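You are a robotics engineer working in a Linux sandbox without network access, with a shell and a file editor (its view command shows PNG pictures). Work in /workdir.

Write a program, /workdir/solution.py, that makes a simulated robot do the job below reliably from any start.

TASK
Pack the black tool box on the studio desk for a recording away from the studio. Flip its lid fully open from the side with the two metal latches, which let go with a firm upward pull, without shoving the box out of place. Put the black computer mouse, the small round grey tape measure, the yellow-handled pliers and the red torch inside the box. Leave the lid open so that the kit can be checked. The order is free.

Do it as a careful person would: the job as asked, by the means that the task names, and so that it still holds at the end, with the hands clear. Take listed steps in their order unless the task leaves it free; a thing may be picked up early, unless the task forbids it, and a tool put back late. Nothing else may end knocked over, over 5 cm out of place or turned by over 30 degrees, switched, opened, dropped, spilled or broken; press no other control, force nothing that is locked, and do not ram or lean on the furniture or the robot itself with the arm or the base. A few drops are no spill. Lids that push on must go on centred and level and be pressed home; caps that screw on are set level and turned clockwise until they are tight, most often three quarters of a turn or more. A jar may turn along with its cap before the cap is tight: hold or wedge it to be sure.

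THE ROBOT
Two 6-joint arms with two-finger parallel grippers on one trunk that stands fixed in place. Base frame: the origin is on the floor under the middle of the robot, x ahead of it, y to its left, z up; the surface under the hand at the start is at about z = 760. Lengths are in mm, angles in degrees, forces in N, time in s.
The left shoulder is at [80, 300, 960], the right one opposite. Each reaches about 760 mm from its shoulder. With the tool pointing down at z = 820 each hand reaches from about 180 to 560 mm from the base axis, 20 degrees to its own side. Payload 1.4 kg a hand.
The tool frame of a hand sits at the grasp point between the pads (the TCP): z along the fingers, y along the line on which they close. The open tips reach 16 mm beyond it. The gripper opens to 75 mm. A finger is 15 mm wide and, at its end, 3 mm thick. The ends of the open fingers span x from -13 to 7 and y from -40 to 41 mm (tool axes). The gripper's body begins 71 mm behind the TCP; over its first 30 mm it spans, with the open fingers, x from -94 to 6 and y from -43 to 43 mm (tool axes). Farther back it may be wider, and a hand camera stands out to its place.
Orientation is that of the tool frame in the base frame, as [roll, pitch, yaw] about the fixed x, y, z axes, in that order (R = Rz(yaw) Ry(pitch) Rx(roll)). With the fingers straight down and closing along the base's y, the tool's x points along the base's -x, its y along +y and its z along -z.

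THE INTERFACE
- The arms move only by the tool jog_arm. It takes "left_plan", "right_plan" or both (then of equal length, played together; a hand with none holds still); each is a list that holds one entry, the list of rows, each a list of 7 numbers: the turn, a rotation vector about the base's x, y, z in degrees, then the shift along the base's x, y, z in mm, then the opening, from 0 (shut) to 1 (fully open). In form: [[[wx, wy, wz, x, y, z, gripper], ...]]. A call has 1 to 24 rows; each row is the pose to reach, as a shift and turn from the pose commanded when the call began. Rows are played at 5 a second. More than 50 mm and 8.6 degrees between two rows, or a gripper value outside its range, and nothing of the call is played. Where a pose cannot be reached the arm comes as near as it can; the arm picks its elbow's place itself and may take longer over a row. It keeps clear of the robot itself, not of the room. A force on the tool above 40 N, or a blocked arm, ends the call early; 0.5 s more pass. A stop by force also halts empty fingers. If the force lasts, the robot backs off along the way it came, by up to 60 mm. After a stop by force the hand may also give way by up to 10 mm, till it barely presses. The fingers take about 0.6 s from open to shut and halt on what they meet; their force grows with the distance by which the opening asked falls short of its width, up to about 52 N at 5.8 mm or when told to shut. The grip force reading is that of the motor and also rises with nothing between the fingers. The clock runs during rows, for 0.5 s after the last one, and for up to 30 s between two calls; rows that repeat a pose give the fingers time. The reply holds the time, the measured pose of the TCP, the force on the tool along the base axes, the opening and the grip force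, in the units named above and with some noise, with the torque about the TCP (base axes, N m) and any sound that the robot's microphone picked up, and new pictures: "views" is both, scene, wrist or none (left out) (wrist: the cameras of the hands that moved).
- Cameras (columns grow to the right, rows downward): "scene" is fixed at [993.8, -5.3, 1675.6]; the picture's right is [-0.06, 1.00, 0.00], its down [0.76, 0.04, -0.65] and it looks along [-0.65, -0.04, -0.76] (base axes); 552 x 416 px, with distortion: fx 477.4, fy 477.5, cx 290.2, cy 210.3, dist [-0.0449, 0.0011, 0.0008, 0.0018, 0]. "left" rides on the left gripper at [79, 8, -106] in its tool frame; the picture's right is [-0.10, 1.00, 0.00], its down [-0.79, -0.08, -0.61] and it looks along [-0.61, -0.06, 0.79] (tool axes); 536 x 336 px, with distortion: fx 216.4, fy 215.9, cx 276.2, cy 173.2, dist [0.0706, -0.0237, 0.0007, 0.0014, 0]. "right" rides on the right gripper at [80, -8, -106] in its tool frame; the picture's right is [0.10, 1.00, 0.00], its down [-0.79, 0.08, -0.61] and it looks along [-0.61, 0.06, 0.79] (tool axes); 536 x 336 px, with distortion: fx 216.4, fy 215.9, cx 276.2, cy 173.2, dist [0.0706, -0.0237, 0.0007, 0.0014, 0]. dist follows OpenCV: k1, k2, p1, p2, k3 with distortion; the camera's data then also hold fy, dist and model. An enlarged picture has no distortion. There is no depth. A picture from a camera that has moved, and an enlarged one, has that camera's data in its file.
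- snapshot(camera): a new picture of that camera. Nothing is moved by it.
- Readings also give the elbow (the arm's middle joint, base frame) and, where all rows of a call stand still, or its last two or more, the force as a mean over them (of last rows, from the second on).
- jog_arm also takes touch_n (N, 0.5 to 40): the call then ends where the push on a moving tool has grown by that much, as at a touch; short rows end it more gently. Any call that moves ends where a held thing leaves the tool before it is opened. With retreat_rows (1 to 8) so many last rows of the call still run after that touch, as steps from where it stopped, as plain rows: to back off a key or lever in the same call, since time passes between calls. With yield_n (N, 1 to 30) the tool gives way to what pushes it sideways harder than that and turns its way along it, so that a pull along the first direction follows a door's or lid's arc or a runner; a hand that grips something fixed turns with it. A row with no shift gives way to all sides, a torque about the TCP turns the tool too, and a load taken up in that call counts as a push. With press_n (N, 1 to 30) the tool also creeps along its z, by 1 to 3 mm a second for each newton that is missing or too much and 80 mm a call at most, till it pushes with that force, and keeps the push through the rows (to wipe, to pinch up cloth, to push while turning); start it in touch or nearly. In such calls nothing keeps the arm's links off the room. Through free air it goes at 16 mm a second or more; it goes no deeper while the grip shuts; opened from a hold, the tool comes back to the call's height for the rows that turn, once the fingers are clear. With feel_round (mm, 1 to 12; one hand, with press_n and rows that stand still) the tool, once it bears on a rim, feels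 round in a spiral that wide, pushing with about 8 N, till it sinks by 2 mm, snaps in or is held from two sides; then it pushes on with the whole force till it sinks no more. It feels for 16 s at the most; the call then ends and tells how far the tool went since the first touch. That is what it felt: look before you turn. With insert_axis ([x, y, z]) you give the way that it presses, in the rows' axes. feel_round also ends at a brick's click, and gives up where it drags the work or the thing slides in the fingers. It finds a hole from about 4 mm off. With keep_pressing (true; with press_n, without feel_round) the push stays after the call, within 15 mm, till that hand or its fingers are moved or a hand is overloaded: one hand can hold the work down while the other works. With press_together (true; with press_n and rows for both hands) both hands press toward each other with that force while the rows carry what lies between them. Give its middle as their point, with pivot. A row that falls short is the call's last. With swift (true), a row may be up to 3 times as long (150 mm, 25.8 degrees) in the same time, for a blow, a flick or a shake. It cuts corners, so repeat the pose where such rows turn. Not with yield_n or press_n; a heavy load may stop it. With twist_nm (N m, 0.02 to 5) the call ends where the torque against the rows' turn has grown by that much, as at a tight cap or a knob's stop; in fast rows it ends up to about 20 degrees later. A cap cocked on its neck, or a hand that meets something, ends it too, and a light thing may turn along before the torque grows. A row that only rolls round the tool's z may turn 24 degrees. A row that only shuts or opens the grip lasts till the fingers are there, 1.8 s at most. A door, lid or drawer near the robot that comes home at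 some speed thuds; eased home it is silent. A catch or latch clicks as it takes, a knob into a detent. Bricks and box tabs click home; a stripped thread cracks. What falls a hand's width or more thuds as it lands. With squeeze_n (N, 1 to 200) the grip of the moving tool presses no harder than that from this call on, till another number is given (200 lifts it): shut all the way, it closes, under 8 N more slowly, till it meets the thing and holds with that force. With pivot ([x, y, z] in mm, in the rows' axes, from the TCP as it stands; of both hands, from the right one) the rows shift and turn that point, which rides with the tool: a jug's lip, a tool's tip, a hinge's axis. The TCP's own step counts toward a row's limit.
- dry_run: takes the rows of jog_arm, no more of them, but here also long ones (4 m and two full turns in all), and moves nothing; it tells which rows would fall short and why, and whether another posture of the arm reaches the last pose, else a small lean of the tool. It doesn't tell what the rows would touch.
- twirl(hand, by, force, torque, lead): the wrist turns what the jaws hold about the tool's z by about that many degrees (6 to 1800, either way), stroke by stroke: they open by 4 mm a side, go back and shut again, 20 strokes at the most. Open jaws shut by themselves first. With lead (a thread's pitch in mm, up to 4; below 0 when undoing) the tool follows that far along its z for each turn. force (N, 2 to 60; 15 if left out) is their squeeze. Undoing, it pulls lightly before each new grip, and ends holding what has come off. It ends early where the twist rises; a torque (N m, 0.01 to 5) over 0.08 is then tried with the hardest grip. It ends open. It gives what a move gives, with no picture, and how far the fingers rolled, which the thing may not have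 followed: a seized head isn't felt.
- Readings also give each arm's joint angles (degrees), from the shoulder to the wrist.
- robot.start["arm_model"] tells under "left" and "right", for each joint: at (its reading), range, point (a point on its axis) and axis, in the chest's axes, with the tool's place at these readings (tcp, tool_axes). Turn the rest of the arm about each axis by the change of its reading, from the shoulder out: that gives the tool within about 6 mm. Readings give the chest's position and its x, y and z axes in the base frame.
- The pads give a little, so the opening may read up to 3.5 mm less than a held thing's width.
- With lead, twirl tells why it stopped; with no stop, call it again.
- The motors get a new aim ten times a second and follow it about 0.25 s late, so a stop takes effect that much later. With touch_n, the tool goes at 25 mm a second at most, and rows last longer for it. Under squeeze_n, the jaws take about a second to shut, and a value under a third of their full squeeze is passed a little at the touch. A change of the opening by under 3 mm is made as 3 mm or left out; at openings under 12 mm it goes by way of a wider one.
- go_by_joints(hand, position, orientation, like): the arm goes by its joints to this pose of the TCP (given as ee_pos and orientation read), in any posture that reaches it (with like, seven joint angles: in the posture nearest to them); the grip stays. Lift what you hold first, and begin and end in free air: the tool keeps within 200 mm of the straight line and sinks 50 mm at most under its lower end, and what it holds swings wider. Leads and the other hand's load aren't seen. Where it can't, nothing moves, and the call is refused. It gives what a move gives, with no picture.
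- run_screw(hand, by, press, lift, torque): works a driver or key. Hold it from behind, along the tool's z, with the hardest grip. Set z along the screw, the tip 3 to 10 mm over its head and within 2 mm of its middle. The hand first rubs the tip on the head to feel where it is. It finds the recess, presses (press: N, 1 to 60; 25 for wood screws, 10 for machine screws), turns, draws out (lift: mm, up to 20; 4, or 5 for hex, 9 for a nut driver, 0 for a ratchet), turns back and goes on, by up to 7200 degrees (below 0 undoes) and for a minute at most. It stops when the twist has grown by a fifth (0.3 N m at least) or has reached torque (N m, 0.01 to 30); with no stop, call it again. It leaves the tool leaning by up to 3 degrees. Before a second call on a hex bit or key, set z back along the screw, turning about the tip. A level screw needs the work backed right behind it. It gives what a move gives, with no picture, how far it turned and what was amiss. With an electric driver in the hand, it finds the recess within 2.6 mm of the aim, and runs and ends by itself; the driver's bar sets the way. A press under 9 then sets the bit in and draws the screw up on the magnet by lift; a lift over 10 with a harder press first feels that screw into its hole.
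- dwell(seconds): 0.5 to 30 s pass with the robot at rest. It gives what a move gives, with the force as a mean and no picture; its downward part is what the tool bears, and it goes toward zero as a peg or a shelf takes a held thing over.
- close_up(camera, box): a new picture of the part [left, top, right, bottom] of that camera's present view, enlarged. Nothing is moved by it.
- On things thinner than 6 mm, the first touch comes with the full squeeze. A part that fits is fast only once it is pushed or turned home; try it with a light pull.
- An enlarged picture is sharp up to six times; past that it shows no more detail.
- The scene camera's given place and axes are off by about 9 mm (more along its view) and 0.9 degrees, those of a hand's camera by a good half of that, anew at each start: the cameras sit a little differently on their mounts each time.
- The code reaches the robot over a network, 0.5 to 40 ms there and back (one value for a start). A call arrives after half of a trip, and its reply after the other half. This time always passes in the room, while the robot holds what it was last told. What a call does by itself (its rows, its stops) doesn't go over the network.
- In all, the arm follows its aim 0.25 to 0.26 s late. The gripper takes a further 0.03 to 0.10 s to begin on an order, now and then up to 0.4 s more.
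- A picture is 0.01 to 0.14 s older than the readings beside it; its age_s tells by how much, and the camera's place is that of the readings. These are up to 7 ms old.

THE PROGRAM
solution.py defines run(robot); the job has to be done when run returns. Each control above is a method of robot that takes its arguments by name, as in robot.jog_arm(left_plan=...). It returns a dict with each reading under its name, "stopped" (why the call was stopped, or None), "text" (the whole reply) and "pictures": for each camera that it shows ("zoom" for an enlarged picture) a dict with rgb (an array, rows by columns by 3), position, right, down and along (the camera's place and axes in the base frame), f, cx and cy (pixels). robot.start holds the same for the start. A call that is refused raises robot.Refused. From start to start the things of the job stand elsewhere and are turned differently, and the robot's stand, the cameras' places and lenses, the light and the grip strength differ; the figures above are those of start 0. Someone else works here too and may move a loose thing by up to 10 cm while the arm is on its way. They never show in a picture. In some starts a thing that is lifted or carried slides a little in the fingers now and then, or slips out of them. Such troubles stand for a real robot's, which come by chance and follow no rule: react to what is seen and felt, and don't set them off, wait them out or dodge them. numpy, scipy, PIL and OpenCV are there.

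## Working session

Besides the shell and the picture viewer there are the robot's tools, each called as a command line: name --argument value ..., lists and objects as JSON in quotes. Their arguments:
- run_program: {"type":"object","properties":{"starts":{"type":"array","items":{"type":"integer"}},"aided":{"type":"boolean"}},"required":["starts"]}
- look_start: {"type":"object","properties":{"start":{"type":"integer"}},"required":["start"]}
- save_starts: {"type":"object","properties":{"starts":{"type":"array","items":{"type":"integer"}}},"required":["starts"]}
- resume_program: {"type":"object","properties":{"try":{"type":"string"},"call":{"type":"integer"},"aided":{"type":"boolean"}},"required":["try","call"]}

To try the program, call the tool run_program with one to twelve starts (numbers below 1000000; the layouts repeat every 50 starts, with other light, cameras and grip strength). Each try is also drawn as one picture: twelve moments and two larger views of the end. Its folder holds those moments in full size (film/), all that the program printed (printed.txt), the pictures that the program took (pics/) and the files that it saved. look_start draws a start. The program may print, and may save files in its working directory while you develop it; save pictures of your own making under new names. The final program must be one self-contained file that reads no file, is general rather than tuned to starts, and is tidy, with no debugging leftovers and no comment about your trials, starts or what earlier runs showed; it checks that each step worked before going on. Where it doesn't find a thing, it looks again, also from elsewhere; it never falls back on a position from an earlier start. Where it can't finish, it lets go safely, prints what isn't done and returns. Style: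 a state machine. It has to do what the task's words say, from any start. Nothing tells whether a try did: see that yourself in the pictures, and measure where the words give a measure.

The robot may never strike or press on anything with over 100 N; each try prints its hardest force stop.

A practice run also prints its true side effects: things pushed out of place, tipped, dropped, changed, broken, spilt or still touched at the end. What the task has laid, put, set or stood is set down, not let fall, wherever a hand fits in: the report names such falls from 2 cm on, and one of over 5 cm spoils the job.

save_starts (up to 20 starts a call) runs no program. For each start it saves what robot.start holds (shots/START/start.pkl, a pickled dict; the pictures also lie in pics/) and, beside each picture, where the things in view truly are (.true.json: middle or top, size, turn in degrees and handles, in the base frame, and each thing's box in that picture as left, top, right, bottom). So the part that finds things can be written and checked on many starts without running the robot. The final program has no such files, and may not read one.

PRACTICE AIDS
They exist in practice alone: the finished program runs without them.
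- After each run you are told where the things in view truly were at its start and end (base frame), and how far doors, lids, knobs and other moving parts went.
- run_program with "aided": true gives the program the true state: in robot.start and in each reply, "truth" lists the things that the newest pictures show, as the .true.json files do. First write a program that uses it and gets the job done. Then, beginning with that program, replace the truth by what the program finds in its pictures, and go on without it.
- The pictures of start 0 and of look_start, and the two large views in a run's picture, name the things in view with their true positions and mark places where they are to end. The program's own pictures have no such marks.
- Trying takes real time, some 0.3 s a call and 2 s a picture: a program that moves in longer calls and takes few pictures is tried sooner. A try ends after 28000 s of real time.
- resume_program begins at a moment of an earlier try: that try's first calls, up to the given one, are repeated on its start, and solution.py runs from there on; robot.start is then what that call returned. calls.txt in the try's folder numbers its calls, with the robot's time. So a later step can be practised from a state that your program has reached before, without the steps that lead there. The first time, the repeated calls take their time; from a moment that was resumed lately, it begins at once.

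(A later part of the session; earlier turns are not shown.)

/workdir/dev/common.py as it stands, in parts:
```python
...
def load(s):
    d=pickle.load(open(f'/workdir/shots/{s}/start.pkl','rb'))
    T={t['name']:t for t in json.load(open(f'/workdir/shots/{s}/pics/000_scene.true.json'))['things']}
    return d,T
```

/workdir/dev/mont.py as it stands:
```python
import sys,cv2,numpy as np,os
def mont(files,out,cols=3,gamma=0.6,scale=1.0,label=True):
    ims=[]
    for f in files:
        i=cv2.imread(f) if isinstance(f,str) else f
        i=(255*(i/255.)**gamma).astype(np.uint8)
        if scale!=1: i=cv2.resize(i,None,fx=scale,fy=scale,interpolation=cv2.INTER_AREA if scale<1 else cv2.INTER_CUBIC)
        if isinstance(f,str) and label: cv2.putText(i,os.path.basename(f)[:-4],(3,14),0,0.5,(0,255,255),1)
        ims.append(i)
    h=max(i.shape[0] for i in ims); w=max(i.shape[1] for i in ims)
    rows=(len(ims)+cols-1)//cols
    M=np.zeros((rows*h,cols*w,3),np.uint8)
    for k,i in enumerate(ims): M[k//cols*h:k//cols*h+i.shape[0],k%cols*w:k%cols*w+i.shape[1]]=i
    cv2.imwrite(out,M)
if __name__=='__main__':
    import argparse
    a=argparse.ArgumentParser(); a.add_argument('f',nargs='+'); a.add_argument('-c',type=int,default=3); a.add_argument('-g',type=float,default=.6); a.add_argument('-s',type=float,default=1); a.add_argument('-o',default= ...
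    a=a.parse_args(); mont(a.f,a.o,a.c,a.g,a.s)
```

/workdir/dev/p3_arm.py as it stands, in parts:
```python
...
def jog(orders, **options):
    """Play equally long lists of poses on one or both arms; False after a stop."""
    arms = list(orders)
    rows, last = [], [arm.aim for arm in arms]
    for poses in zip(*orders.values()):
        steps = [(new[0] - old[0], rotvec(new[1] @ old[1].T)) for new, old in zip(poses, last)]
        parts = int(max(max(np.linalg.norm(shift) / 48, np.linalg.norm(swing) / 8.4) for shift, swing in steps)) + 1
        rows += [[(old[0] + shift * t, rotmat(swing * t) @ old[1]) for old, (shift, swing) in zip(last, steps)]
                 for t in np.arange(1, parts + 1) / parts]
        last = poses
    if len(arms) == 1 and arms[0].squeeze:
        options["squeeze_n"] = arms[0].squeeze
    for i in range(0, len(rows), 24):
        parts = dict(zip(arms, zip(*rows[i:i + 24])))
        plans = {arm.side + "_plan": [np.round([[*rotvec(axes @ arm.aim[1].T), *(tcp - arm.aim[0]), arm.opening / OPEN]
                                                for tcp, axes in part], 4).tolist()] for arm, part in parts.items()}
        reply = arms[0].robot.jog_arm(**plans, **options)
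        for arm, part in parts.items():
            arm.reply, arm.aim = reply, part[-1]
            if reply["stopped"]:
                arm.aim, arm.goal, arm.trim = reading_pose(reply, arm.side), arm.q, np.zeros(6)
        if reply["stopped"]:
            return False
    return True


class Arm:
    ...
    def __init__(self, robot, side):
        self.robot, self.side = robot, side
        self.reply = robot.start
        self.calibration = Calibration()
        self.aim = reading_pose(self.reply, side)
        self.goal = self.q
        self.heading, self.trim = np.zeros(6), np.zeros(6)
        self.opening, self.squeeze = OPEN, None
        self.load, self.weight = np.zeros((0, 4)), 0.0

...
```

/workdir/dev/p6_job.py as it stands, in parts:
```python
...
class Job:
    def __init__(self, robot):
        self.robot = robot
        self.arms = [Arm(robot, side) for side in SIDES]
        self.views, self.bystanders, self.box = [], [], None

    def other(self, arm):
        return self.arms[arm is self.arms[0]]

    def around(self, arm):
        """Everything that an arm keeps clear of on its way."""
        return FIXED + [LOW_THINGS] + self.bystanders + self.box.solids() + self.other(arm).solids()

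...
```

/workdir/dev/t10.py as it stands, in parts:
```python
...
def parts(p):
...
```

```bash
cd /workdir; cat dev/p2_eye.py dev/p2b_cal.py dev/p2c_find.py
```

```text
# ---------------------------------------------------------------- pictures

GRIPPER_OUTLINE = np.array([(210, 128), (232, 128), (240, 245), (310, 245), (312, 135), (342, 135),
                            (480, 260), (470, 336), (80, 336), (70, 255)])
CHANNELS = {"grey": ((1 / 3, 1 / 3, 1 / 3), 0.012), "red": ((1, -0.7, -0.3), 0.07), "yellow": ((0.4, 0.6, -1), 0.07)}


def blur(image, sigma):
    return cv2.GaussianBlur(image, (0, 0), sigma)


def reading_pose(reply, side):
    return (np.array(reply[side + "_ee_pos"], float),
            Rotation.from_euler("xyz", reply[side + "_orientation"], degrees=True).as_matrix())


class View:
    """A hand camera's picture without distortion; `position` and `axes` are set by the calibration."""

    def __init__(self, side, reply):
        picture = reply["pictures"][side]
        tcp, tool = reading_pose(reply, side)
        self.side, self.q = side, inverse(side, tcp, tool, nearest=True)
        self.position = np.array(picture["position"], float)
        self.axes = np.stack([picture["right"], picture["down"], picture["along"]], 1).astype(float)
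        self.mount = (tool.T @ (self.position - tcp), tool.T @ self.axes)
        self.focal = np.array([picture["f"], picture.get("fy", picture["f"])], float)
        self.middle = np.array([picture["cx"], picture["cy"]], float)
        lens = np.array([[self.focal[0], 0, self.middle[0]], [0, self.focal[1], self.middle[1]], [0, 0, 1]])
        height, width = picture["rgb"].shape[:2]
        maps = cv2.initUndistortRectifyMap(lens, np.array(picture.get("dist", np.zeros(5)), float), None, lens,
                                           (width, height), cv2.CV_32FC1)
        self.rgb = cv2.remap(np.ascontiguousarray(picture["rgb"]), *maps, cv2.INTER_CUBIC, None, cv2.BORDER_REPLICATE)
        self.mask = ((maps[0] > 2) & (maps[0] < width - 3) & (maps[1] > 2) & (maps[1] < height - 3)).astype(np.uint8)
        cv2.fillPoly(self.mask, [GRIPPER_OUTLINE], 0)
        self.fields = {}

    def pixels(self, points):
        seen = (points - self.position) @ self.axes
        return (seen[..., :2] / np.maximum(seen[..., 2:], 1) * self.focal + self.middle).astype(np.float32)

    def shows(self, points, screens=()):
        pixels = self.pixels(points)
        inside = ((pixels > -15) & (pixels < np.add(self.mask.shape[::-1], 15))).all(1)
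        return inside & ~np.any([screen.hides(self.position, points) for screen in screens], 0)

    def field(self, channel, sigma):
        if (channel, sigma) not in self.fields:
            self.fields[channel, sigma] = edge_field(self.edges(channel), self.mask, sigma)
        return self.fields[channel, sigma]

    def slopes(self, channel):
        image = blur(np.log(self.rgb.astype(np.float32) + 10) @ np.float32(CHANNELS[channel][0]), 0.9)
        return cv2.Scharr(image, -1, 1, 0) / 32, cv2.Scharr(image, -1, 0, 1) / 32

    def edges(self, channel):
        """Edge strength times (cos, sin) of twice the edge's angle, so that its polarity does not matter."""
        gx, gy = self.slopes(channel)
        norm = 3.0 * blur(gx * gx + gy * gy, 3.5) + CHANNELS[channel][1] ** 2
        return np.dstack([(gx * gx - gy * gy) / norm, 2 * gx * gy / norm])

    def busy(self):
        """How much goes on near each pixel, beside the mask."""
        square = np.hypot(*self.slopes("grey")) ** 2
        return np.dstack([blur(square / (square + 0.06 ** 2), 2) * self.mask, self.mask]).astype(np.float32)

    def features(self):
        """Rays and descriptors of the picture's distinctive points."""
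        grey = (255 * np.sqrt(self.rgb.mean(2) / 255)).astype(np.uint8)
        points, found = cv2.SIFT_create(1500, contrastThreshold=0.012).detectAndCompute(grey, self.mask)
        if len(points) < 2:
            return np.zeros((2, 3)), np.zeros((2, 128), np.float32)
        flat = (np.array([point.pt for point in points]) - self.middle) / self.focal
        return np.c_[flat, np.ones(len(flat))], np.sqrt(found / found.sum(1, keepdims=True))


# ------------------------------------------------------------ edge matching
# A shape is a table of edge pieces: point, tangent, facing, rounding radius
# and the cosine down to which the piece faces the camera.

def edge(corners, facing, radius=0.0, limit=0.1, step=10.0):
    """Pieces along a polyline; `facing` is a direction or a function of the points."""
    corners = np.array(corners, float)
    run = np.r_[0, np.cumsum(np.linalg.norm(np.diff(corners, axis=0), axis=1))]
    stops = np.linspace(0, run[-1], max(int(round(run[-1] / step)), 1) + 1)
    ends = np.stack([np.interp(stops, run, column) for column in corners.T], 1)
    points = (ends[1:] + ends[:-1]) / 2
    faces = unit(facing(points) if callable(facing) else np.tile(facing, (len(points), 1)))
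    return np.c_[points, unit(np.diff(ends, axis=0)), faces, np.tile([radius, limit], (len(points), 1))]


def mirrored(shape, axis):
    flip = np.ones(11)
    flip[[axis, axis + 3, axis + 6]] = -1
    return np.vstack([shape, shape * flip])


def edge_field(edges, mask, sigma):
    soft = blur(edges * mask[..., None], sigma) * (1 + sigma * sigma) ** 0.4 if sigma else edges * mask[..., None]
    return np.dstack([soft, mask]).astype(np.float32)


def project_edges(shape, centres, axes, view):
    """Pixels, picture normals and weights of a shape's pieces, for a stack of poses."""
    shape = shape.astype(np.float32)
    point, tangent, facing, (radius, limit) = shape[:, :3], shape[:, 3:6], shape[:, 6:9], shape[:, 9:].T
    back = np.swapaxes(axes, -1, -2)
    ray = point - apply(back, view.position - centres).astype(np.float32)[:, None]
    depth = np.sqrt(np.einsum("nek,nek->ne", ray, ray))
    normal = np.cross(tangent, ray)
    length = np.sqrt(np.einsum("nek,nek->ne", normal, normal)) + 1e-6
    side = np.einsum("nek,ek->ne", normal, facing) / length
    shown = np.where(radius > 0, abs(side), -np.einsum("nek,ek->ne", ray, facing) / depth) > limit
    to_camera = (back @ view.axes).astype(np.float32)
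    seen = (ray + normal * (np.sign(side) * radius / length)[..., None]) @ to_camera
    normal = (normal @ to_camera)[..., :2]
    pixels = seen[..., :2] / np.maximum(seen[..., 2:], 1) * np.float32(view.focal) + np.float32(view.middle)
    return pixels, normal, shown * length / depth * np.minimum(1, 330 / depth)


def edge_support(shape, centres, axes, view, field):
    """For each piece of the shape: how much edge the picture shows along it, and how much it could show."""
    pixels, normal, weight = project_edges(shape, centres, axes, view)
    found = cv2.remap(field, pixels, None, cv2.INTER_LINEAR)
    nx, ny = normal[..., 0], normal[..., 1]
    along = (found[..., 0] * (nx * nx - ny * ny) + found[..., 1] * 2 * nx * ny) / (nx * nx + ny * ny + 1e-6)
    return weight * along, weight * found[..., 2]


# ------------------------------------------------------------- calibration

FINGER_EDGES = mirrored(np.vstack([edge(line, (1, 0, 0), limit=-2, step=4) for line in (
    [(5.7, 37.5, 5), (11.2, 37.5, -50)], [(-14.1, 37.5, 5), (-39.8, 37.5, -35)], [(7, 42.9, -8), (7, 57.7, -45)])]), 1)


def camera_shift(views):
    """How far a hand's camera sits from its stated place, from the open fingers in its pictures."""
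    edges = np.mean([view.edges("grey") for view in views], 0)
    camera = copy.copy(views[0])
    camera.position, camera.axes = camera.mount
    shifts = grid(*[np.arange(-12, 13, 2.4)] * 3)
    for sigma in (2.0, 0.0):
        field = edge_field(edges, np.ones_like(camera.mask), sigma)

        def score(x):
            found, shown = edge_support(FINGER_EDGES, x, np.tile(np.eye(3), (len(x), 1, 1)), camera, field)
            return found.sum(1) / shown.sum(1)

        shifts = climb(score, shifts, 1.5, children=100)[0][None]
    return -shifts[0]


def match_views(views):
    """Index pairs of views and the rays in which both see the same point."""
    features = [view.features() for view in views]
    rows = []
    for (i, (rays_a, marks_a)), (j, (rays_b, marks_b)) in itertools.combinations(enumerate(features), 2):
        distance = np.sqrt(np.maximum(2 - 2 * marks_a @ marks_b.T, 0))
        nearest = distance.argmin(1)
        first, second = np.partition(distance, 1, axis=1)[:, :2].T
        good = (first < 0.78 * second) & (distance.argmin(0)[nearest] == np.arange(len(nearest)))
        if good.sum() < 10:
            continue
        a, b = rays_a[good], rays_b[nearest[good]]
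        agree = cv2.findEssentialMat(a[:, :2].copy(), b[:, :2].copy(), np.eye(3), cv2.RANSAC, 0.999, 0.005)[1]
        if agree is not None and agree.sum() >= 10:
            rows += [(i, j, *a[k], *b[k]) for k in RANDOM.permutation(np.flatnonzero(agree))[:50]]
    rows = np.array(rows).reshape(-1, 8)
    return rows[:, :2].astype(int), unit(rows[:, 2:5]), unit(rows[:, 5:])


class Calibration:
    """What the readings of one arm are off by: its joints' zeros and its camera's seat."""

    SPREAD = np.array([2.0] * 6 + [0.5] * 3 + [0.8] * 3)
    PLAY = np.array([0.1, 0.12, 0.15, 0.25, 0.2, 0.2])

    def __init__(self):
        self.values, self.shift = np.zeros(12), np.zeros(3)

    def camera(self, view, values, play=0.0):
        tcp, tool, _ = forward(view.side, view.q + values[..., :6] + play)
        seat = tool @ rotmat(values[..., 6:9])
        return tcp + apply(seat, view.mount[0] + self.shift + values[..., 9:]), seat @ view.mount[1]


def calibrate(views, calibrations):
    """Fit both arms' calibrations so that matched rays meet; returns how many of them do."""
    for side, calibration in calibrations.items():
        calibration.shift = camera_shift([view for view in views if view.side == side])
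    pairs, rays_a, rays_b = match_views(views)
    first = {side: 12 * i for i, side in enumerate(calibrations)}
    spread = np.r_[np.tile(Calibration.SPREAD, 2), np.tile(Calibration.PLAY, len(views))]

    def cameras(x):
        poses = [calibrations[view.side].camera(view, x[:, first[view.side]:][:, :12], x[:, 24 + 6 * i:][:, :6])
                 for i, view in enumerate(views)]
        return (np.stack(part, 1) for part in zip(*poses))

    def misses(x):
        """Pixels by which each pair of rays misses, and by which their crossing lies off the desk."""
        position, axes = cameras(x)
        a, b = apply(axes[:, pairs[:, 0]], rays_a), apply(axes[:, pairs[:, 1]], rays_b)
        origin_a, origin_b = position[:, pairs[:, 0]], position[:, pairs[:, 1]]
        base = unit(origin_b - origin_a)
        normal_a, normal_b = np.cross(base, a), np.cross(base, b)
        skew = (normal_a * b).sum(-1) / np.sqrt((normal_a ** 2 + normal_b ** 2).sum(-1) + 1e-12)
        spot = origin_a + a * ((DESK - origin_a[..., 2]) / np.minimum(a[..., 2], -0.05))[..., None]
        along = (np.cross(b, unit(spot - origin_b)) * unit(normal_b)).sum(-1)
        return views[0].focal[0] * np.concatenate([skew, along], -1)

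    x = np.zeros(len(spread))
    for scale in (15, 8, 4, 2, 1, 0.7, 0.5, 0.5, 0.5, 0.5, 0.5, 0.5):
        trials = misses(x + np.vstack([0 * x, 0.01 * np.diag(spread)]))
        miss, slope = trials[0], (trials[1:] - trials[0]) / 0.01
        skew, along = np.split(miss, 2)
        weight = 1 / (scale ** 2 + skew ** 2) / (1 + (skew / (4 * scale)) ** 2)
        weight = np.r_[weight, weight * 0.5 * (scale <= 1) / (1 + (along / 1.5) ** 2) ** 2]
        step = np.linalg.solve((slope * weight) @ slope.T + np.eye(len(x)), (slope * weight) @ miss + x / spread)
        x -= step * spread
    for side, calibration in calibrations.items():
        calibration.values = x[first[side]:][:12]
    for view, position, axes in zip(views, *(part[0] for part in cameras(x[None]))):
        view.position, view.axes = position, axes
    return int((abs(skew) < 1).sum())


# ------------------------------------------------------------------ shapes
# A thing's frame has its origin on the surface under it and x along its length.

def arc(centre, radius, plane, start=0, end=360):
    angle = np.radians(np.linspace(start, end, 25))
    return np.array(centre) + radius * (np.outer(np.cos(angle), np.eye(3)[plane[0]]) + np.outer(np.sin(angle), np.eye(3)[plane[1]]))


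def fourfold(*pieces):
    return mirrored(mirrored(np.vstack(pieces), 0), 1)


def mouse_shape():
    core = np.vstack([arc((29, 0, 10), 11, (0, 1), 0, 90), [(5, 10, 17)], arc((-24.3, 0, 16), 13.8, (0, 1), 90, 180)])
    outline = edge(core, lambda p: p * [1, 1, 0] - np.clip(p, [-24.3, 0, 0], [29, 0, 0]), 16, 0, step=8)
    wheel = edge([(17.5, 0, 32.5), (17.5, 3.7, 32.5), (36, 3.7, 29.5), (36, 0, 29.5)], UP, limit=0.3, step=5)
    return mirrored(np.vstack([outline, wheel]), 1)


def tape_shape():
    hub = np.array([0, 0, 33.5])
    rim = edge(arc(hub + [0, 16, 0], 25, (0, 2), -50, 230), lambda p: unit((p - hub) * [1, 0, 1]) + [0, 1, 0], 4.5, 0.5, step=14)
    face = edge(arc(hub + [0, 17.5, 0], 28, (0, 2)), (0, 1, 0), limit=0.25, step=14)
    ends = [edge([hub - [0, 12, 0], hub + [0, 12, 0]], (s, 0, 0), 34.3, 0.3, step=8) for s in (-1, 1)]
    return np.vstack([mirrored(np.vstack([rim, face]), 1)] + ends)


def torch_shape():
    return mirrored(np.vstack([edge([(-78, 0, 15), (18, 0, 18.5)], (0, 1, 0), 16, 0, step=16),
                               edge([(45, 0, 22), (80, 0, 22)], (0, 1, 0), 22.5, 0, step=12),
                               edge([(-76, 0, 15), (-76, 12, 15)], (-1, 0, 0), 8, 0, step=6),
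                               edge([(74, 0, 22), (74, 18, 22)], (1, 0, 0), 10, 0, step=9)]), 1)


def pliers_shape():
    grips = [edge([(-80, 20.5, 8), (-35, 20.7, 8), (12, 15.4, 8)], (0, s, 0), 7.9, 0, step=16) for s in (-1, 1)]
    return mirrored(np.vstack(grips + [edge([(-83.6, 16.5, 8), (-83.6, 24.5, 8)], (-1, 0, 0), 2, 0, step=4),
                                       edge([(16.4, 10.4, 8), (16.4, 19.4, 8)], (1, 0, 0), 2, 0, step=4)]), 1)


# The box's x runs along its hinge, its y from the latches to the hinge.
BODY_EDGES = fourfold(edge([(0, 98.5, 0), (120, 98.5, 0)], (0, 1, 0), step=30),
                      edge([(193.5, 0, 0), (193.5, 80, 0)], (1, 0, 0), step=27),
                      edge([(178, 81.8, 15), (183.3, 87.1, 120)], (1, 1, 0), 16.7, 0.6, step=26),
                      edge([(0, 103.9, 123), (85, 103.9, 123)], (0, 1, 0), step=21),
                      edge([(150, 103.9, 123), (180, 103.9, 123)], (0, 1, 0), step=30),
                      edge([(198.6, 0, 123), (198.6, 85, 123)], (1, 0, 0), step=21))
LID_EDGES = fourfold(edge([(0, 92.3, 161.7), (175, 92.3, 161.7)], (0, 1, 1), 10.9, 0.6, step=25),
                     edge([(187.7, 0, 161.7), (187.7, 80, 161.7)], (1, 0, 1), 10.9, 0.6, step=20),
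                     edge([(99.7, 0, 178.4), (99.7, 55, 178.4)], UP, step=27),
                     edge([(179.7, 0, 178.4), (179.7, 55, 178.4)], UP, step=27),
                     edge([(108, 63.7, 178.4), (170, 63.7, 178.4)], UP, step=21))
LATCH_EDGES = mirrored(np.vstack([
    edge([(94, -105.5, 108), (132, -105.5, 108), (132, -105.5, 143), (94, -105.5, 143), (94, -105.5, 108)], (0, -1, 0), step=12),
    edge([(0, -101, 129), (32, -101, 129)], (0, -1, 0.3), step=12),
    edge([(110, 104.4, 125), (148, 104.4, 125)], (0, 1, 0.3), step=6)]), 0)


# ----------------------------------------------------------------- finding

def frames(places, level=DESK):
    """Origins and axes of places given as (x, y, yaw)."""
    return np.c_[places[:, :2], np.full(len(places), level)], about(2, places[:, 2])


def agreement(shape, channel, sigma, views, origins, axes, screens=()):
    """For each pose, how well the views bear the shape out; a few strong edges count less than a whole outline."""
    found, shown = total = np.zeros((2, len(origins), len(shape)), np.float32)
    middles = origins + apply(axes, shape[:, :3].mean(0))
    for view in views:
        seen = np.flatnonzero(view.shows(middles, screens))
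        for part in np.split(seen, np.arange(1500, len(seen), 1500)) if len(seen) else ():
            total[:, part] += edge_support(shape, origins[part], axes[part], view, view.field(channel, sigma))
    support = 1 - np.exp(-4 * np.maximum(found / (shown + 0.05), -0.2))
    return (support * np.sqrt(shown)).sum(1) / (np.sqrt(shown).sum(1) + 0.35 * len(shape))


class Look:
    """How a kind of thing shows in pictures; `clear` are the half sizes of an oval of plain desk round it."""

    def __init__(self, shape, channel="grey", clear=None, step=(9, 9, 15)):
        self.shape, self.channel, self.step = shape, channel, np.array(step, float)
        self.ring = None if clear is None else arc((0, 0, 0), 1, (0, 1))[1::2] * (*clear, 0)

    def clutter(self, views, origins, axes, screens):
        total = np.tile([0.3, 1.0], (len(origins), 1))
        for view in views if self.ring is not None else ():
            seen = np.flatnonzero(view.shows(origins + 20 * UP, screens))
            for part in np.split(seen, np.arange(9000, len(seen), 9000)) if len(seen) else ():
                pixels = view.pixels(origins[part, None] + self.ring @ np.swapaxes(axes[part], 1, 2))
                total[part] += cv2.remap(view.busy, pixels, None, cv2.INTER_LINEAR).sum(1)
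        return np.maximum(total[:, 0] / total[:, 1] - 0.3, 0)

    def locate(self, views, low, high, screens=(), level=DESK, tries=8):
        """The best places (x, y, yaw) between two corners, with their scores, best first."""
        def score(places, sigma, thin=1, weight=0.0):
            poses = frames(places, level)
            value = agreement(self.shape[::thin], self.channel, sigma, views, *poses, screens)
            return value - weight * self.clutter(views, *poses, screens) if weight else value

        places = grid(*map(np.arange, (*low, 0), (*np.add(high, 1), 180), self.step))
        for screen in screens:
            places = places[screen.distance(frames(places, level + 10)[0]) > 10]
        values, found = score(places, 2.5, 2, 0.4), []
        for _ in range(min(tries, len(places))):
            peak = places[values.argmax()]
            values[np.linalg.norm((places - peak)[:, :2], axis=1) < 3 * self.step[0]] = -1
            flipped = peak + np.append(2 * (about(2, peak[2]) @ self.shape[:, :3].mean(0))[:2], 180)
            ends = [climb(lambda x: score(x, 1.2), start[None], 0.7 * self.step, 4, 4, 60)[0] for start in (peak, flipped)]
            place = max((climb(lambda x: score(x, 0.6), end[None], 1.5, 4, 4, 40) for end in ends), key=lambda end: end[1])[0]
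            found.append((place, score(place[None], 0.6, 1, 0.6)[0]))
        return sorted(found, key=lambda end: -end[1])


def round_shape(rings, walls):
    """An upright vessel from its rings (height, radius) and straight walls (from, to, radius)."""
    return np.vstack([edge(arc((0, 0, z), r, (0, 1)), UP, limit=-2, step=14) for z, r in rings]
                     + [edge([(0, 0, a), (0, 0, b)], (s, 0, 0), r, -1, step=14) for a, b, r in walls for s in (-1, 1)])


BOX_LOOK = Look(np.vstack([BODY_EDGES, LID_EDGES]), step=(14, 14, 5))
CUP_LOOK = Look(round_shape([(92, 38)], [(8, 88, 38)]), step=(7, 7, 180))
BOTTLE_LOOK = Look(round_shape([(212, 15)], [(10, 150, 32), (195, 212, 15)]), step=(7, 7, 180))
```

```bash
cd /workdir; for r in 024_start15 024_start19 024_start34 024_start38 024_start65; do echo == $r; ls runs/$r | tr '\n' ' '; cat runs/$r/printed.txt; done; ls runs/*/pics | grep -c . ; for r in runs/00* runs/01[0-4]*; do echo $r $(ls $r/pics | wc -l) $(ls $r/pics | grep zoom | wc -l); done; python3 -c "import mujoco" 
```

```text
== 024_start15
calls.txt film film.png log.pkl pics printed.txt solution.py w 22.2 15:0/0 16:0/0 17:-1/0 18:2/2 19:4/4 lid 0.1 rise 8
  call 33 STOP stopped in row 3 (right hand): the force on the tool passed its limit at 40 N (the readings are from after the stop); the commanded pose is now the measured one
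tap [-14.3  -3.7  13.8 -76.3] (-30, -30) (-0.0, 0.0, 0.0)
== 024_start19
calls.txt film film.png log.pkl pics printed.txt solution.py w 22.1 16:0/0 17:0/0 18:1/0 19:4/0 20:7/5 lid 0.1 rise 10
  call 35 STOP stopped in row 3 (right hand): the force on the tool passed its limit at 40 N (the readings are from after the stop); the commanded pose is now the measured one
tap [ -6.6  20.6  14.4 -68.4] (-50, -30) (-0.0, 0.0, 0.0)
== 024_start34
calls.txt film film.png log.pkl pics printed.txt solution.py w 22.1 16:1/1 17:1/1 18:2/3 19:2/3 20:5/6 lid 0.1 rise 11
  call 34 STOP stopped in row 3 (right hand): the force on the tool passed its limit at 40 N (the readings are from after the stop); the commanded pose is now the measured one
tap [ 2.  -1.1 13.3 70.4] (-30, -30) (-0.0, 0.0, 0.0)
== 024_start38
calls.txt film film.png log.pkl pics printed.txt solution.py w 22.1 16:0/0 17:-1/0 18:0/0 19:3/8 20:13/19 lid 0.1 rise 21
tap [ 0.9  0.5 13.2 70.1] (-30, -30) (13.7, 7.0, 49.0)
== 024_start65
calls.txt film film.png log.pkl pics printed.txt solution.py w 22.1 15:0/0 16:1/0 17:3/1 18:4/2 19:10/11 lid 0.1 rise 16
tap [-24.1  -3.7  14.  -81.2] (47, 23, 0, -20) (9.3, 10.0, 33.0)
1301
runs/002_start1 6 0
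runs/005_start21 20 14
runs/006_start40 12 6
runs/007_start40 10 0
runs/008_start40 36 12
runs/009_start47 46 2
runs/010_start40 24 0
runs/011_start40 12 0
runs/012_start40 6 0
runs/013_start40 22 2
runs/014_start40 10 0
```

```bash
cd /workdir; ls runs/005_start21/pics runs/006_start40/pics runs/008_start40/pics runs/009_start47/pics runs/013_start40/pics| grep -v json | tr '\n' ' '; python3 dev/mont.py runs/006_start40/pics/*zoom*.png runs/009_start47/pics/*zoom*.png -c 2 -g 0.5 -s 0.9; python3 -c "
import cv2; print(cv2.imread('/workdir/view/v.png').shape)"
```

```text
runs/005_start21/pics: 000_left.png 000_right.png 000_scene.png 001_zoom.png 002_zoom.png 003_zoom.png 004_zoom.png 005_zoom.png 006_zoom.png 007_zoom.png  runs/006_start40/pics: 000_left.png 000_right.png 000_scene.png 003_zoom.png 006_zoom.png 009_zoom.png  runs/008_start40/pics: 000_left.png 000_right.png 000_scene.png 005_zoom.png 008_zoom.png 012_zoom.png 015_zoom.png 019_zoom.png 020_right.png 021_right.png 023_right.png 024_right.png 025_right.png 026_right.png 028_right.png 029_right.png 030_right.png 032_zoom.png  runs/009_start47/pics: 000_left.png 000_right.png 000_scene.png 005_right.png 006_zoom.png 007_right.png 008_scene.png 009_right.png 010_scene.png 011_right.png 012_scene.png 013_right.png 014_scene.png 015_right.png 016_scene.png 017_right.png 018_scene.png 019_right.png 020_scene.png 021_right.png 022_scene.png 023_right.png 024_scene.png  runs/013_start40/pics: 000_left.png 000_right.png 000_scene.png 005_left.png 006_left.png 016_zoom.png 017_left.png 022_scene.png 026_scene.png 030_scene.png 034_scene.png (750, 994, 3)
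```

View /workdir/view/v.png

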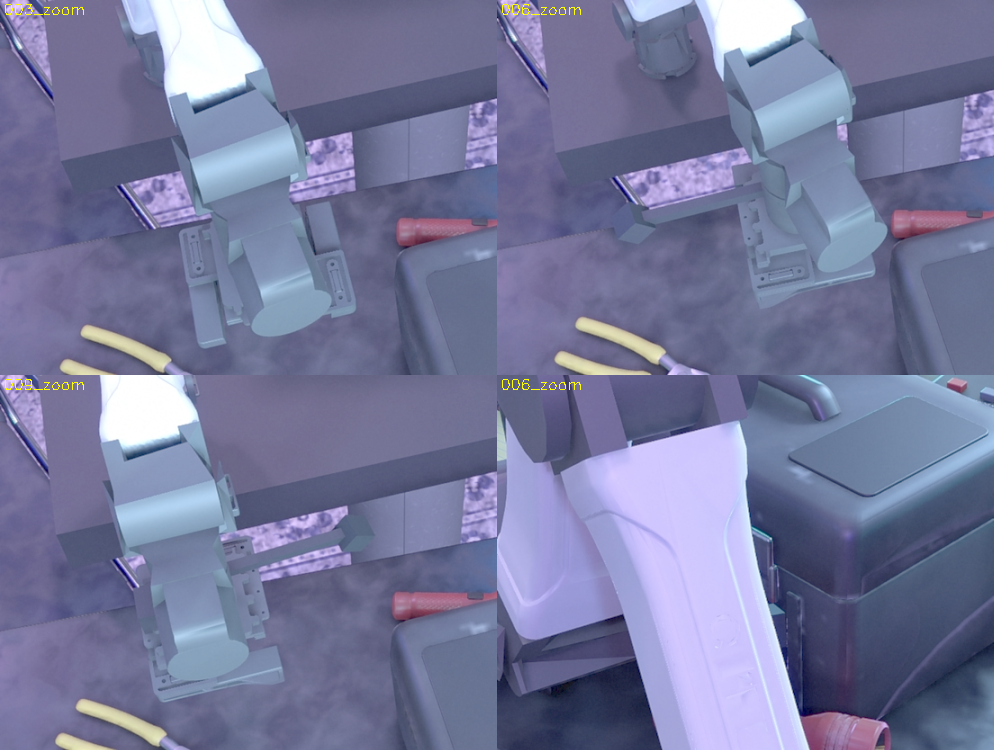

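```bash
cd /workdir; python3 dev/mont.py runs/009_start47/pics/{005,007,009,011}_right.png runs/013_start40/pics/{005_left,016_zoom}.png runs/008_start40/pics/{019_zoom,032_zoom}.png -c 3 -g 0.5 -s 1.0
```

```text
(no output)
```

View /workdir/view/v.png

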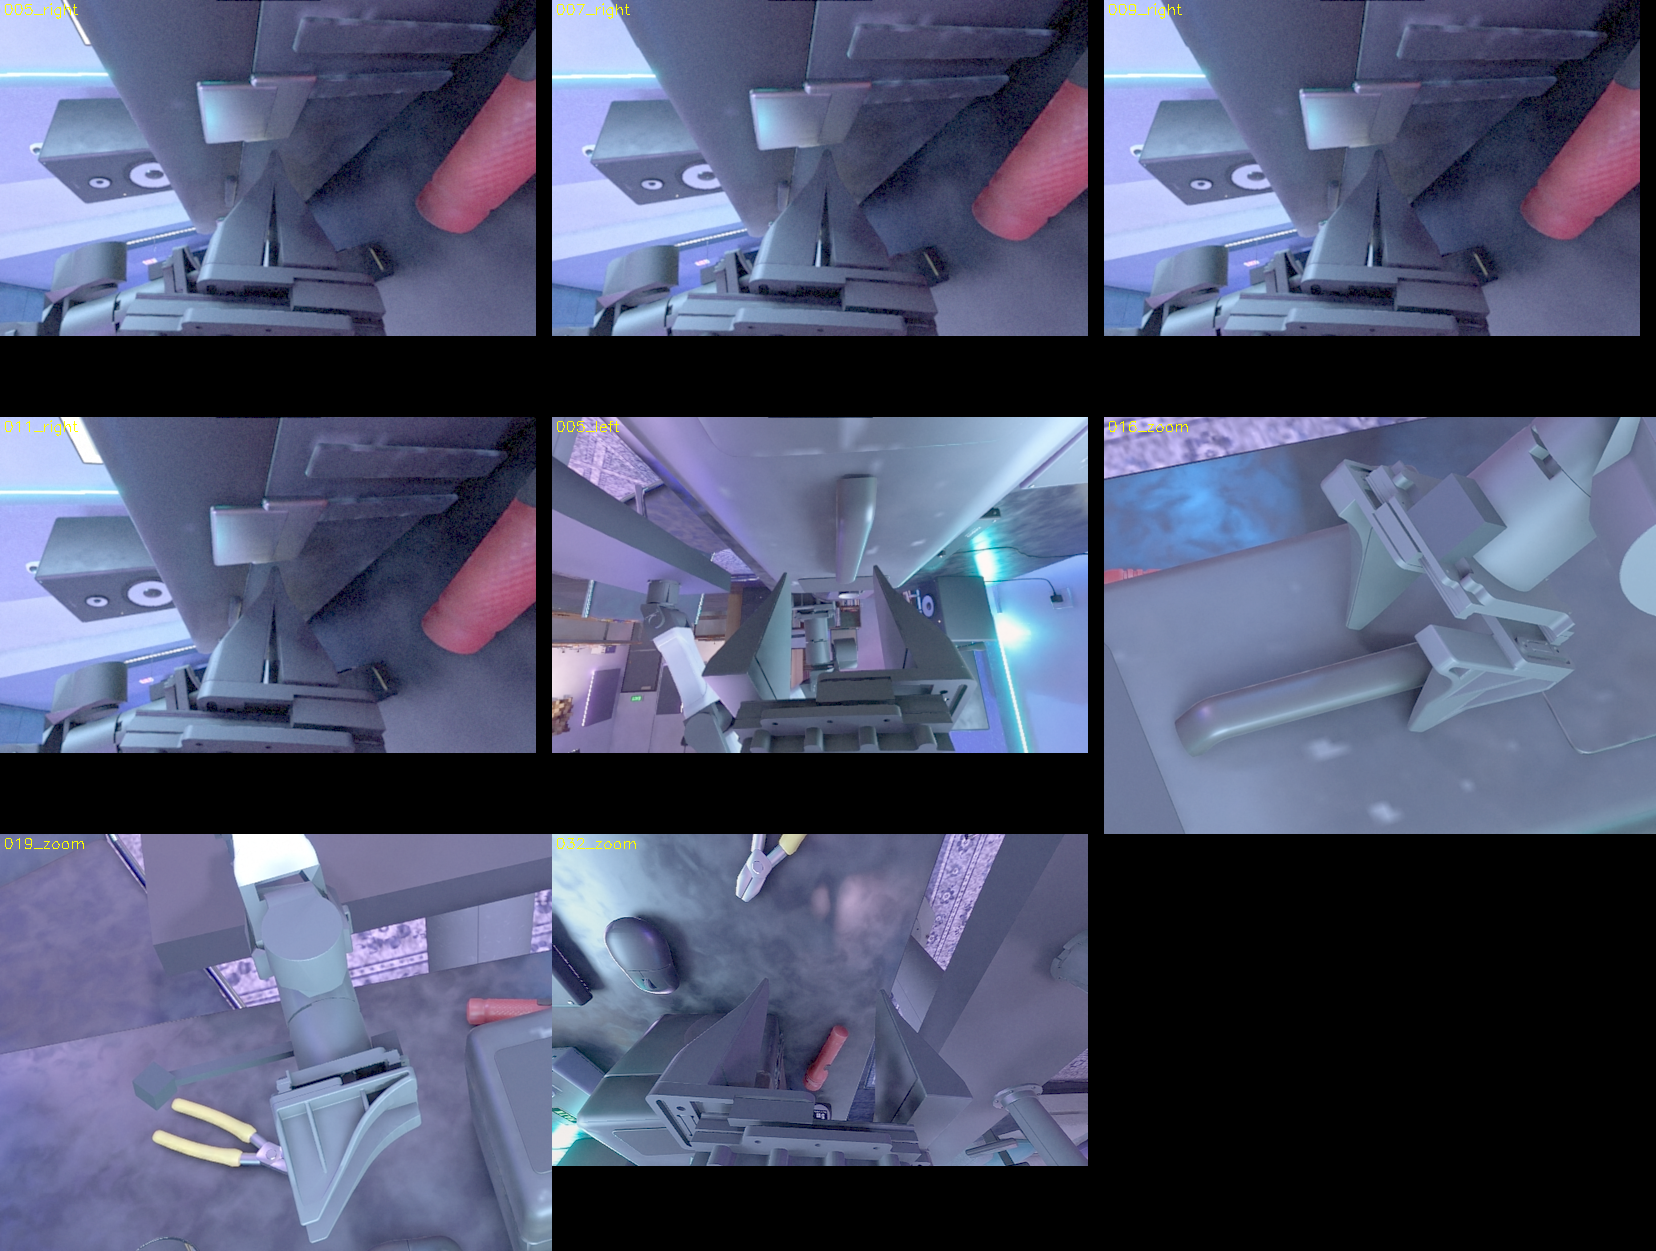

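```bash
cd /workdir; python3 - <<'E'
import re
s=open('dev/p3_arm.py').read()
s=s.replace('''    rows, last = [], [arm.aim for arm in arms]
''','''    rows, last, pace = [], [arm.aim for arm in arms], 3.05 if options.get("swift") else 1
''')
s=s.replace('''for shift, swing in steps)) + 1
''','''for shift, swing in steps) / pace) + 1
''')
s=s.replace('''        for arm, part in parts.items():
            arm.reply, arm.aim = reply, part[-1]
            if reply["stopped"]:
''','''        for arm in (arms[0], arms[0].other):
            arm.reply, arm.aim = reply, parts[arm][-1] if arm in parts else arm.aim
            if reply["stopped"]:
''')
s=s.replace('''        self.robot, self.side = robot, side
''','''        self.robot, self.side, self.other = robot, side, None
''')
open('dev/p3_arm.py','w').write(s)
s=open('dev/p6_job.py').read()
s=s.replace('''        self.views, self.bystanders, self.box = [], [], None

    def other(self, arm):
        return self.arms[arm is self.arms[0]]
''','''        self.arms[1].other, self.arms[0].other = self.arms
        self.views, self.bystanders, self.box = [], [], None
''')
s=s.replace('self.other(arm)','arm.other')
open('dev/p6_job.py','w').write(s)
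E
python3 - <<'E'
import pickle
st,log=pickle.load(open('/workdir/runs/024_start15/log.pkl','rb'))
for n,kw,r in log[-2:]: print(r['text'][:1500]); print()
st,log=pickle.load(open('/workdir/runs/024_start38/log.pkl','rb'))
for n,kw,r in log[-1:]: print(r['text'][:900]); print()
E
cat dev/x5.py; cat runs/022_start15/printed.txt | tail -12
```

```text
t: 50.3
left_ee_pos: [550.7, 119.4, 970.8]
left_orientation: [-167.9, -5.6, -98.2]
left_force: [-5.4, 2.5, -17.5]
left_torque: [0.0, -0.07, 0.07]
left_gripper_width: 22.2
left_grasp_force: 57.3
left_joint angles: [14.1, 49.4, 0.0, 38.6, 79.4, 85.9, 97.0]
left_elbow: [274.0, 246.0, 1132.0]
right_ee_pos: [358.0, 126.5, 874.9]
right_orientation: [-104.4, 12.0, -105.0]
right_force: [-0.9, 10.6, -1.9]
right_torque: [-0.09, 0.06, 0.05]
right_gripper_width: 0.0
right_grasp_force: 40.3
right_joint angles: [73.2, 65.3, 0.0, 56.1, 40.0, 165.1, -6.9]
right_elbow: [134.9, -51.1, 1071.1]
right joints allow a turn about the tool's z of: [130.0, -80.0]
chest position: [0.3, 0.1, 960.0]
chest axes: [[1.0, 0.0, -0.0003], [0.0, 1.0, -0.0001], [0.0003, 0.0001, 1.0]]

t: 51.3
left_ee_pos: [560.1, 123.6, 962.6]
left_orientation: [-167.0, -4.0, -96.9]
left_force: [0.8, -0.4, -2.4]
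left_torque: [-0.16, -0.47, 0.09]
left_gripper_width: 22.2
left_grasp_force: 56.6
left_joint angles: [14.0, 50.2, 0.0, 38.9, 77.5, 87.7, 97.8]
left_elbow: [276.0, 246.2, 1129.1]
right_ee_pos: [430.5, 117.6, 873.8]
right_orientation: [-104.4, 11.7, -103.7]
right_force: [0.5, 4.1, -1.5]
right_torque: [0.04, -0.04, -0.03]
right_gripper_width: 0.0
right_grasp_force: 0.1
right_joint angles: [65.6, 63.4, 0.0, 64.1, 9.2, 160.5, -33.0]
right_elbow: [165.9, -67.0, 1078.0]
right joints allow a turn about the tool's z of: [150.0, -80.0]
chest position: [0.2, 0.0, 960.0]
chest axes: [[1.0, 0.0, -0.0001], [0.0, 1.0, 0.0], [0.0001, 0.0, 1.0]]
stops so far: 1, the hardest at 40 N
stopped in row 3 (right hand): the force on the tool passed its limit at 40 N (the readings are from after the stop); the commanded pose is now the measured one

t: 51.9
left_ee_pos: [556.9, 144.8, 996.3]
left_orientation: [-165.9, -6.3, -92.1]
left_force: [6.7, -0.1, -10.4]
left_torque: [0.06, -0.41, 0.13]
left_gripper_width: 21.8
left_grasp_force: 59.5
left_joint angles: [11.4, 45.7, 0.0, 39.9, 79.4, 86.3, 100.6]
left_elbow: [265.1, 259.2, 1144.0]
right_ee_pos: [355.8, 143.8, 873.7]
right_orientation: [104.4, 19.6, 94.6]
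right_force: [1.3, 3.5, -2.8]
right_torque: [0.06, 0.02, 0.05]
right_gripper_width: 0.0
right_grasp_force: 41.9
right_joint angles: [71.2, 41.7, 0.0, 109.2, -23.8, 157.2, 104.7]
right_elbow: [123.1, -114.9, 1157.0]
right joints allow a turn about the tool's z of: [10.0, -200.0]
chest position: [0.0, 0.1, 960.1]
chest axes: [[1.0, 0.0, -0.0002], [0.0, 1.0, -0.0001], [0.0002, 0.0001, 1.0]]

def experiment(job):
    R = job.robot; box = job.box; B = box.frame[1]
    a, h = job.arms
    solids = FIXED + [LOW_THINGS]
    lift = Lift(box, a.side, 20, solids)
    knock = Knock(box, h.side, solids + a.solids(lift.posture(0)) + a.solids(lift.posture(20)))
    print(lift.choice, knock.choice, knock.value)
    a.opening = 45.; a.travel(lift.posture(0, 30), job.around(a)); a.settle()
    a.straight(*lift.poses(0), step=6); R.watch = True; a.grip(0, 200); tell(job, a); R.watch = False
    h.opening = 0.; h.travel(knock.posture(70), job.around(h)); h.settle(); R.watch = True
    tcp, axes = a.pose
    for f in (8, 14, 18, 19, 20, 21, 22, 23, 24, 25):
        rise = a.pose[0][2] - tcp[2]
        if rise > 12: break
        held = inverse(a.side, tcp + rise * UP, axes, nearest=True)
        a.trim += 0.6 * (held - a.q)
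        jog({a: [a.order(held, f * UP, -0.15 * B[:, 0])] * 2})
    tell(job, a, tag=f'pull {f}')
    for depth in (0, 15, 30, 45, 60, 75):
        pp = [h.order(knock.posture(b)) for b in (-depth, 70, 70)]
        plan = [[*rotvec(ax @ h.aim[1].T), *(p - h.aim[0]), 0] for p, ax in pp]
        a.reply = h.reply = R.jog_arm(right_plan=[np.round(plan, 3).tolist()], swift=True); h.aim = pp[-1]
        tell(job, a, h, tag=f'tap {depth}')
        if a.reply['stopped'] or R.T['tool box lid']['now'] > 1: break
    a.trim[:] = 0
    for f in (12, 9, 7, 5, 3):
        jog({a: [a.order(lift.posture(10), f * UP)] * 2}); tell(job, a, tag=f'pull {f}')
9 pull 8 l [  6.4   4.  203.8] F[ 0.1  8.6 -9.3] w22.2 lid 0.0 z 0 0 box [0. 0.] 0.0
10 pull 13 l [  5.1   4.3 205. ] F[  1.1  12.2 -13.3] w22.2 lid 0.0 z 0 0 box [0. 0.] 0.0
11 pull 16 l [  5.3   4.  206.1] F[  0.2   1.1 -12. ] w22.1 lid 0.1 z 0 0 box [0. 0.] 0.0
12 pull 18 l [  5.    4.8 207. ] F[  0.7  10.3 -18.1] w22.1 lid 0.1 z 0 0 box [1.  0.1] 0.0
13 pull 19 l [  4.9   4.7 209. ] F[ -0.3   8.8 -19.5] w22.1 lid 0.1 z 2 2 box [1.  0.1] 0.0
14 pull 20 l [  5.1   4.  213. ] F[ -0.1   5.1 -18.2] w22.1 lid 0.1 z 5 6 box [ 2.1 -0.7] 1.0
15 tap (45, 30, 15, 0, -8, 20, 60) l [  5.3   2.2 213.4] F[  0.4  -0.2 -15.7] w22.1 r [ -3.  180.  105.2] F[ 9.4  0.7 -2.2] w0.0 lid 0.1 z 4 8 box [ 1.7 -4.8] 1.0
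16 tap (30, 0, -10, 30, 60) l [  5.2   3.1 213.3] F[ -0.2  -1.2 -16. ] w22.1 r [ -3.6 180.7 103.4] F[-5.9 -0.9 -0.3] w0.0 lid 0.1 z 4 7 box [ 2.6 -3.7] 1.0
17 tap (15, -15, 30, 60) l [  5.3   3.6 213.4] F[  0.4  -1.9 -15.2] w22.1 r [ -3.1 181.  104.2] F[-0.8 -0.4 -1.2] w0.0 lid 0.1 z 4 7 box [ 2.4 -2.7] 1.0
18 tap (-15, 30, 60) l [  5.2   2.6 213.6] F[  0.6  -1.8 -16.6] w22.1 r [ -0.8 181.6 109.3] F[-5.6 -0.3  1.6] w0.0 lid 0.1 z 4 8 box [ 2.7 -4.6] 1.0
19 tap (-35, 60) l [  5.6   4.2 213.7] F[ -0.2  -9.  -13.9] w22.1 r [  6.4 187.2 114.8] F[ 9.5  1.  -2.3] w0.0 lid 0.1 z 2 9 box [ 1.6 -3.8] 1.0
20 tap (-60, 60) l [  2.   -9.2 233.1] F[  0.8   5.1 -13.1] w21.8 r [ -0.1 185.9 104.3] F[ 5.3  1.3 -3.1] w0.0 lid 14.6 z 2 53 box [ -1.8 -34.7] 1.0
```

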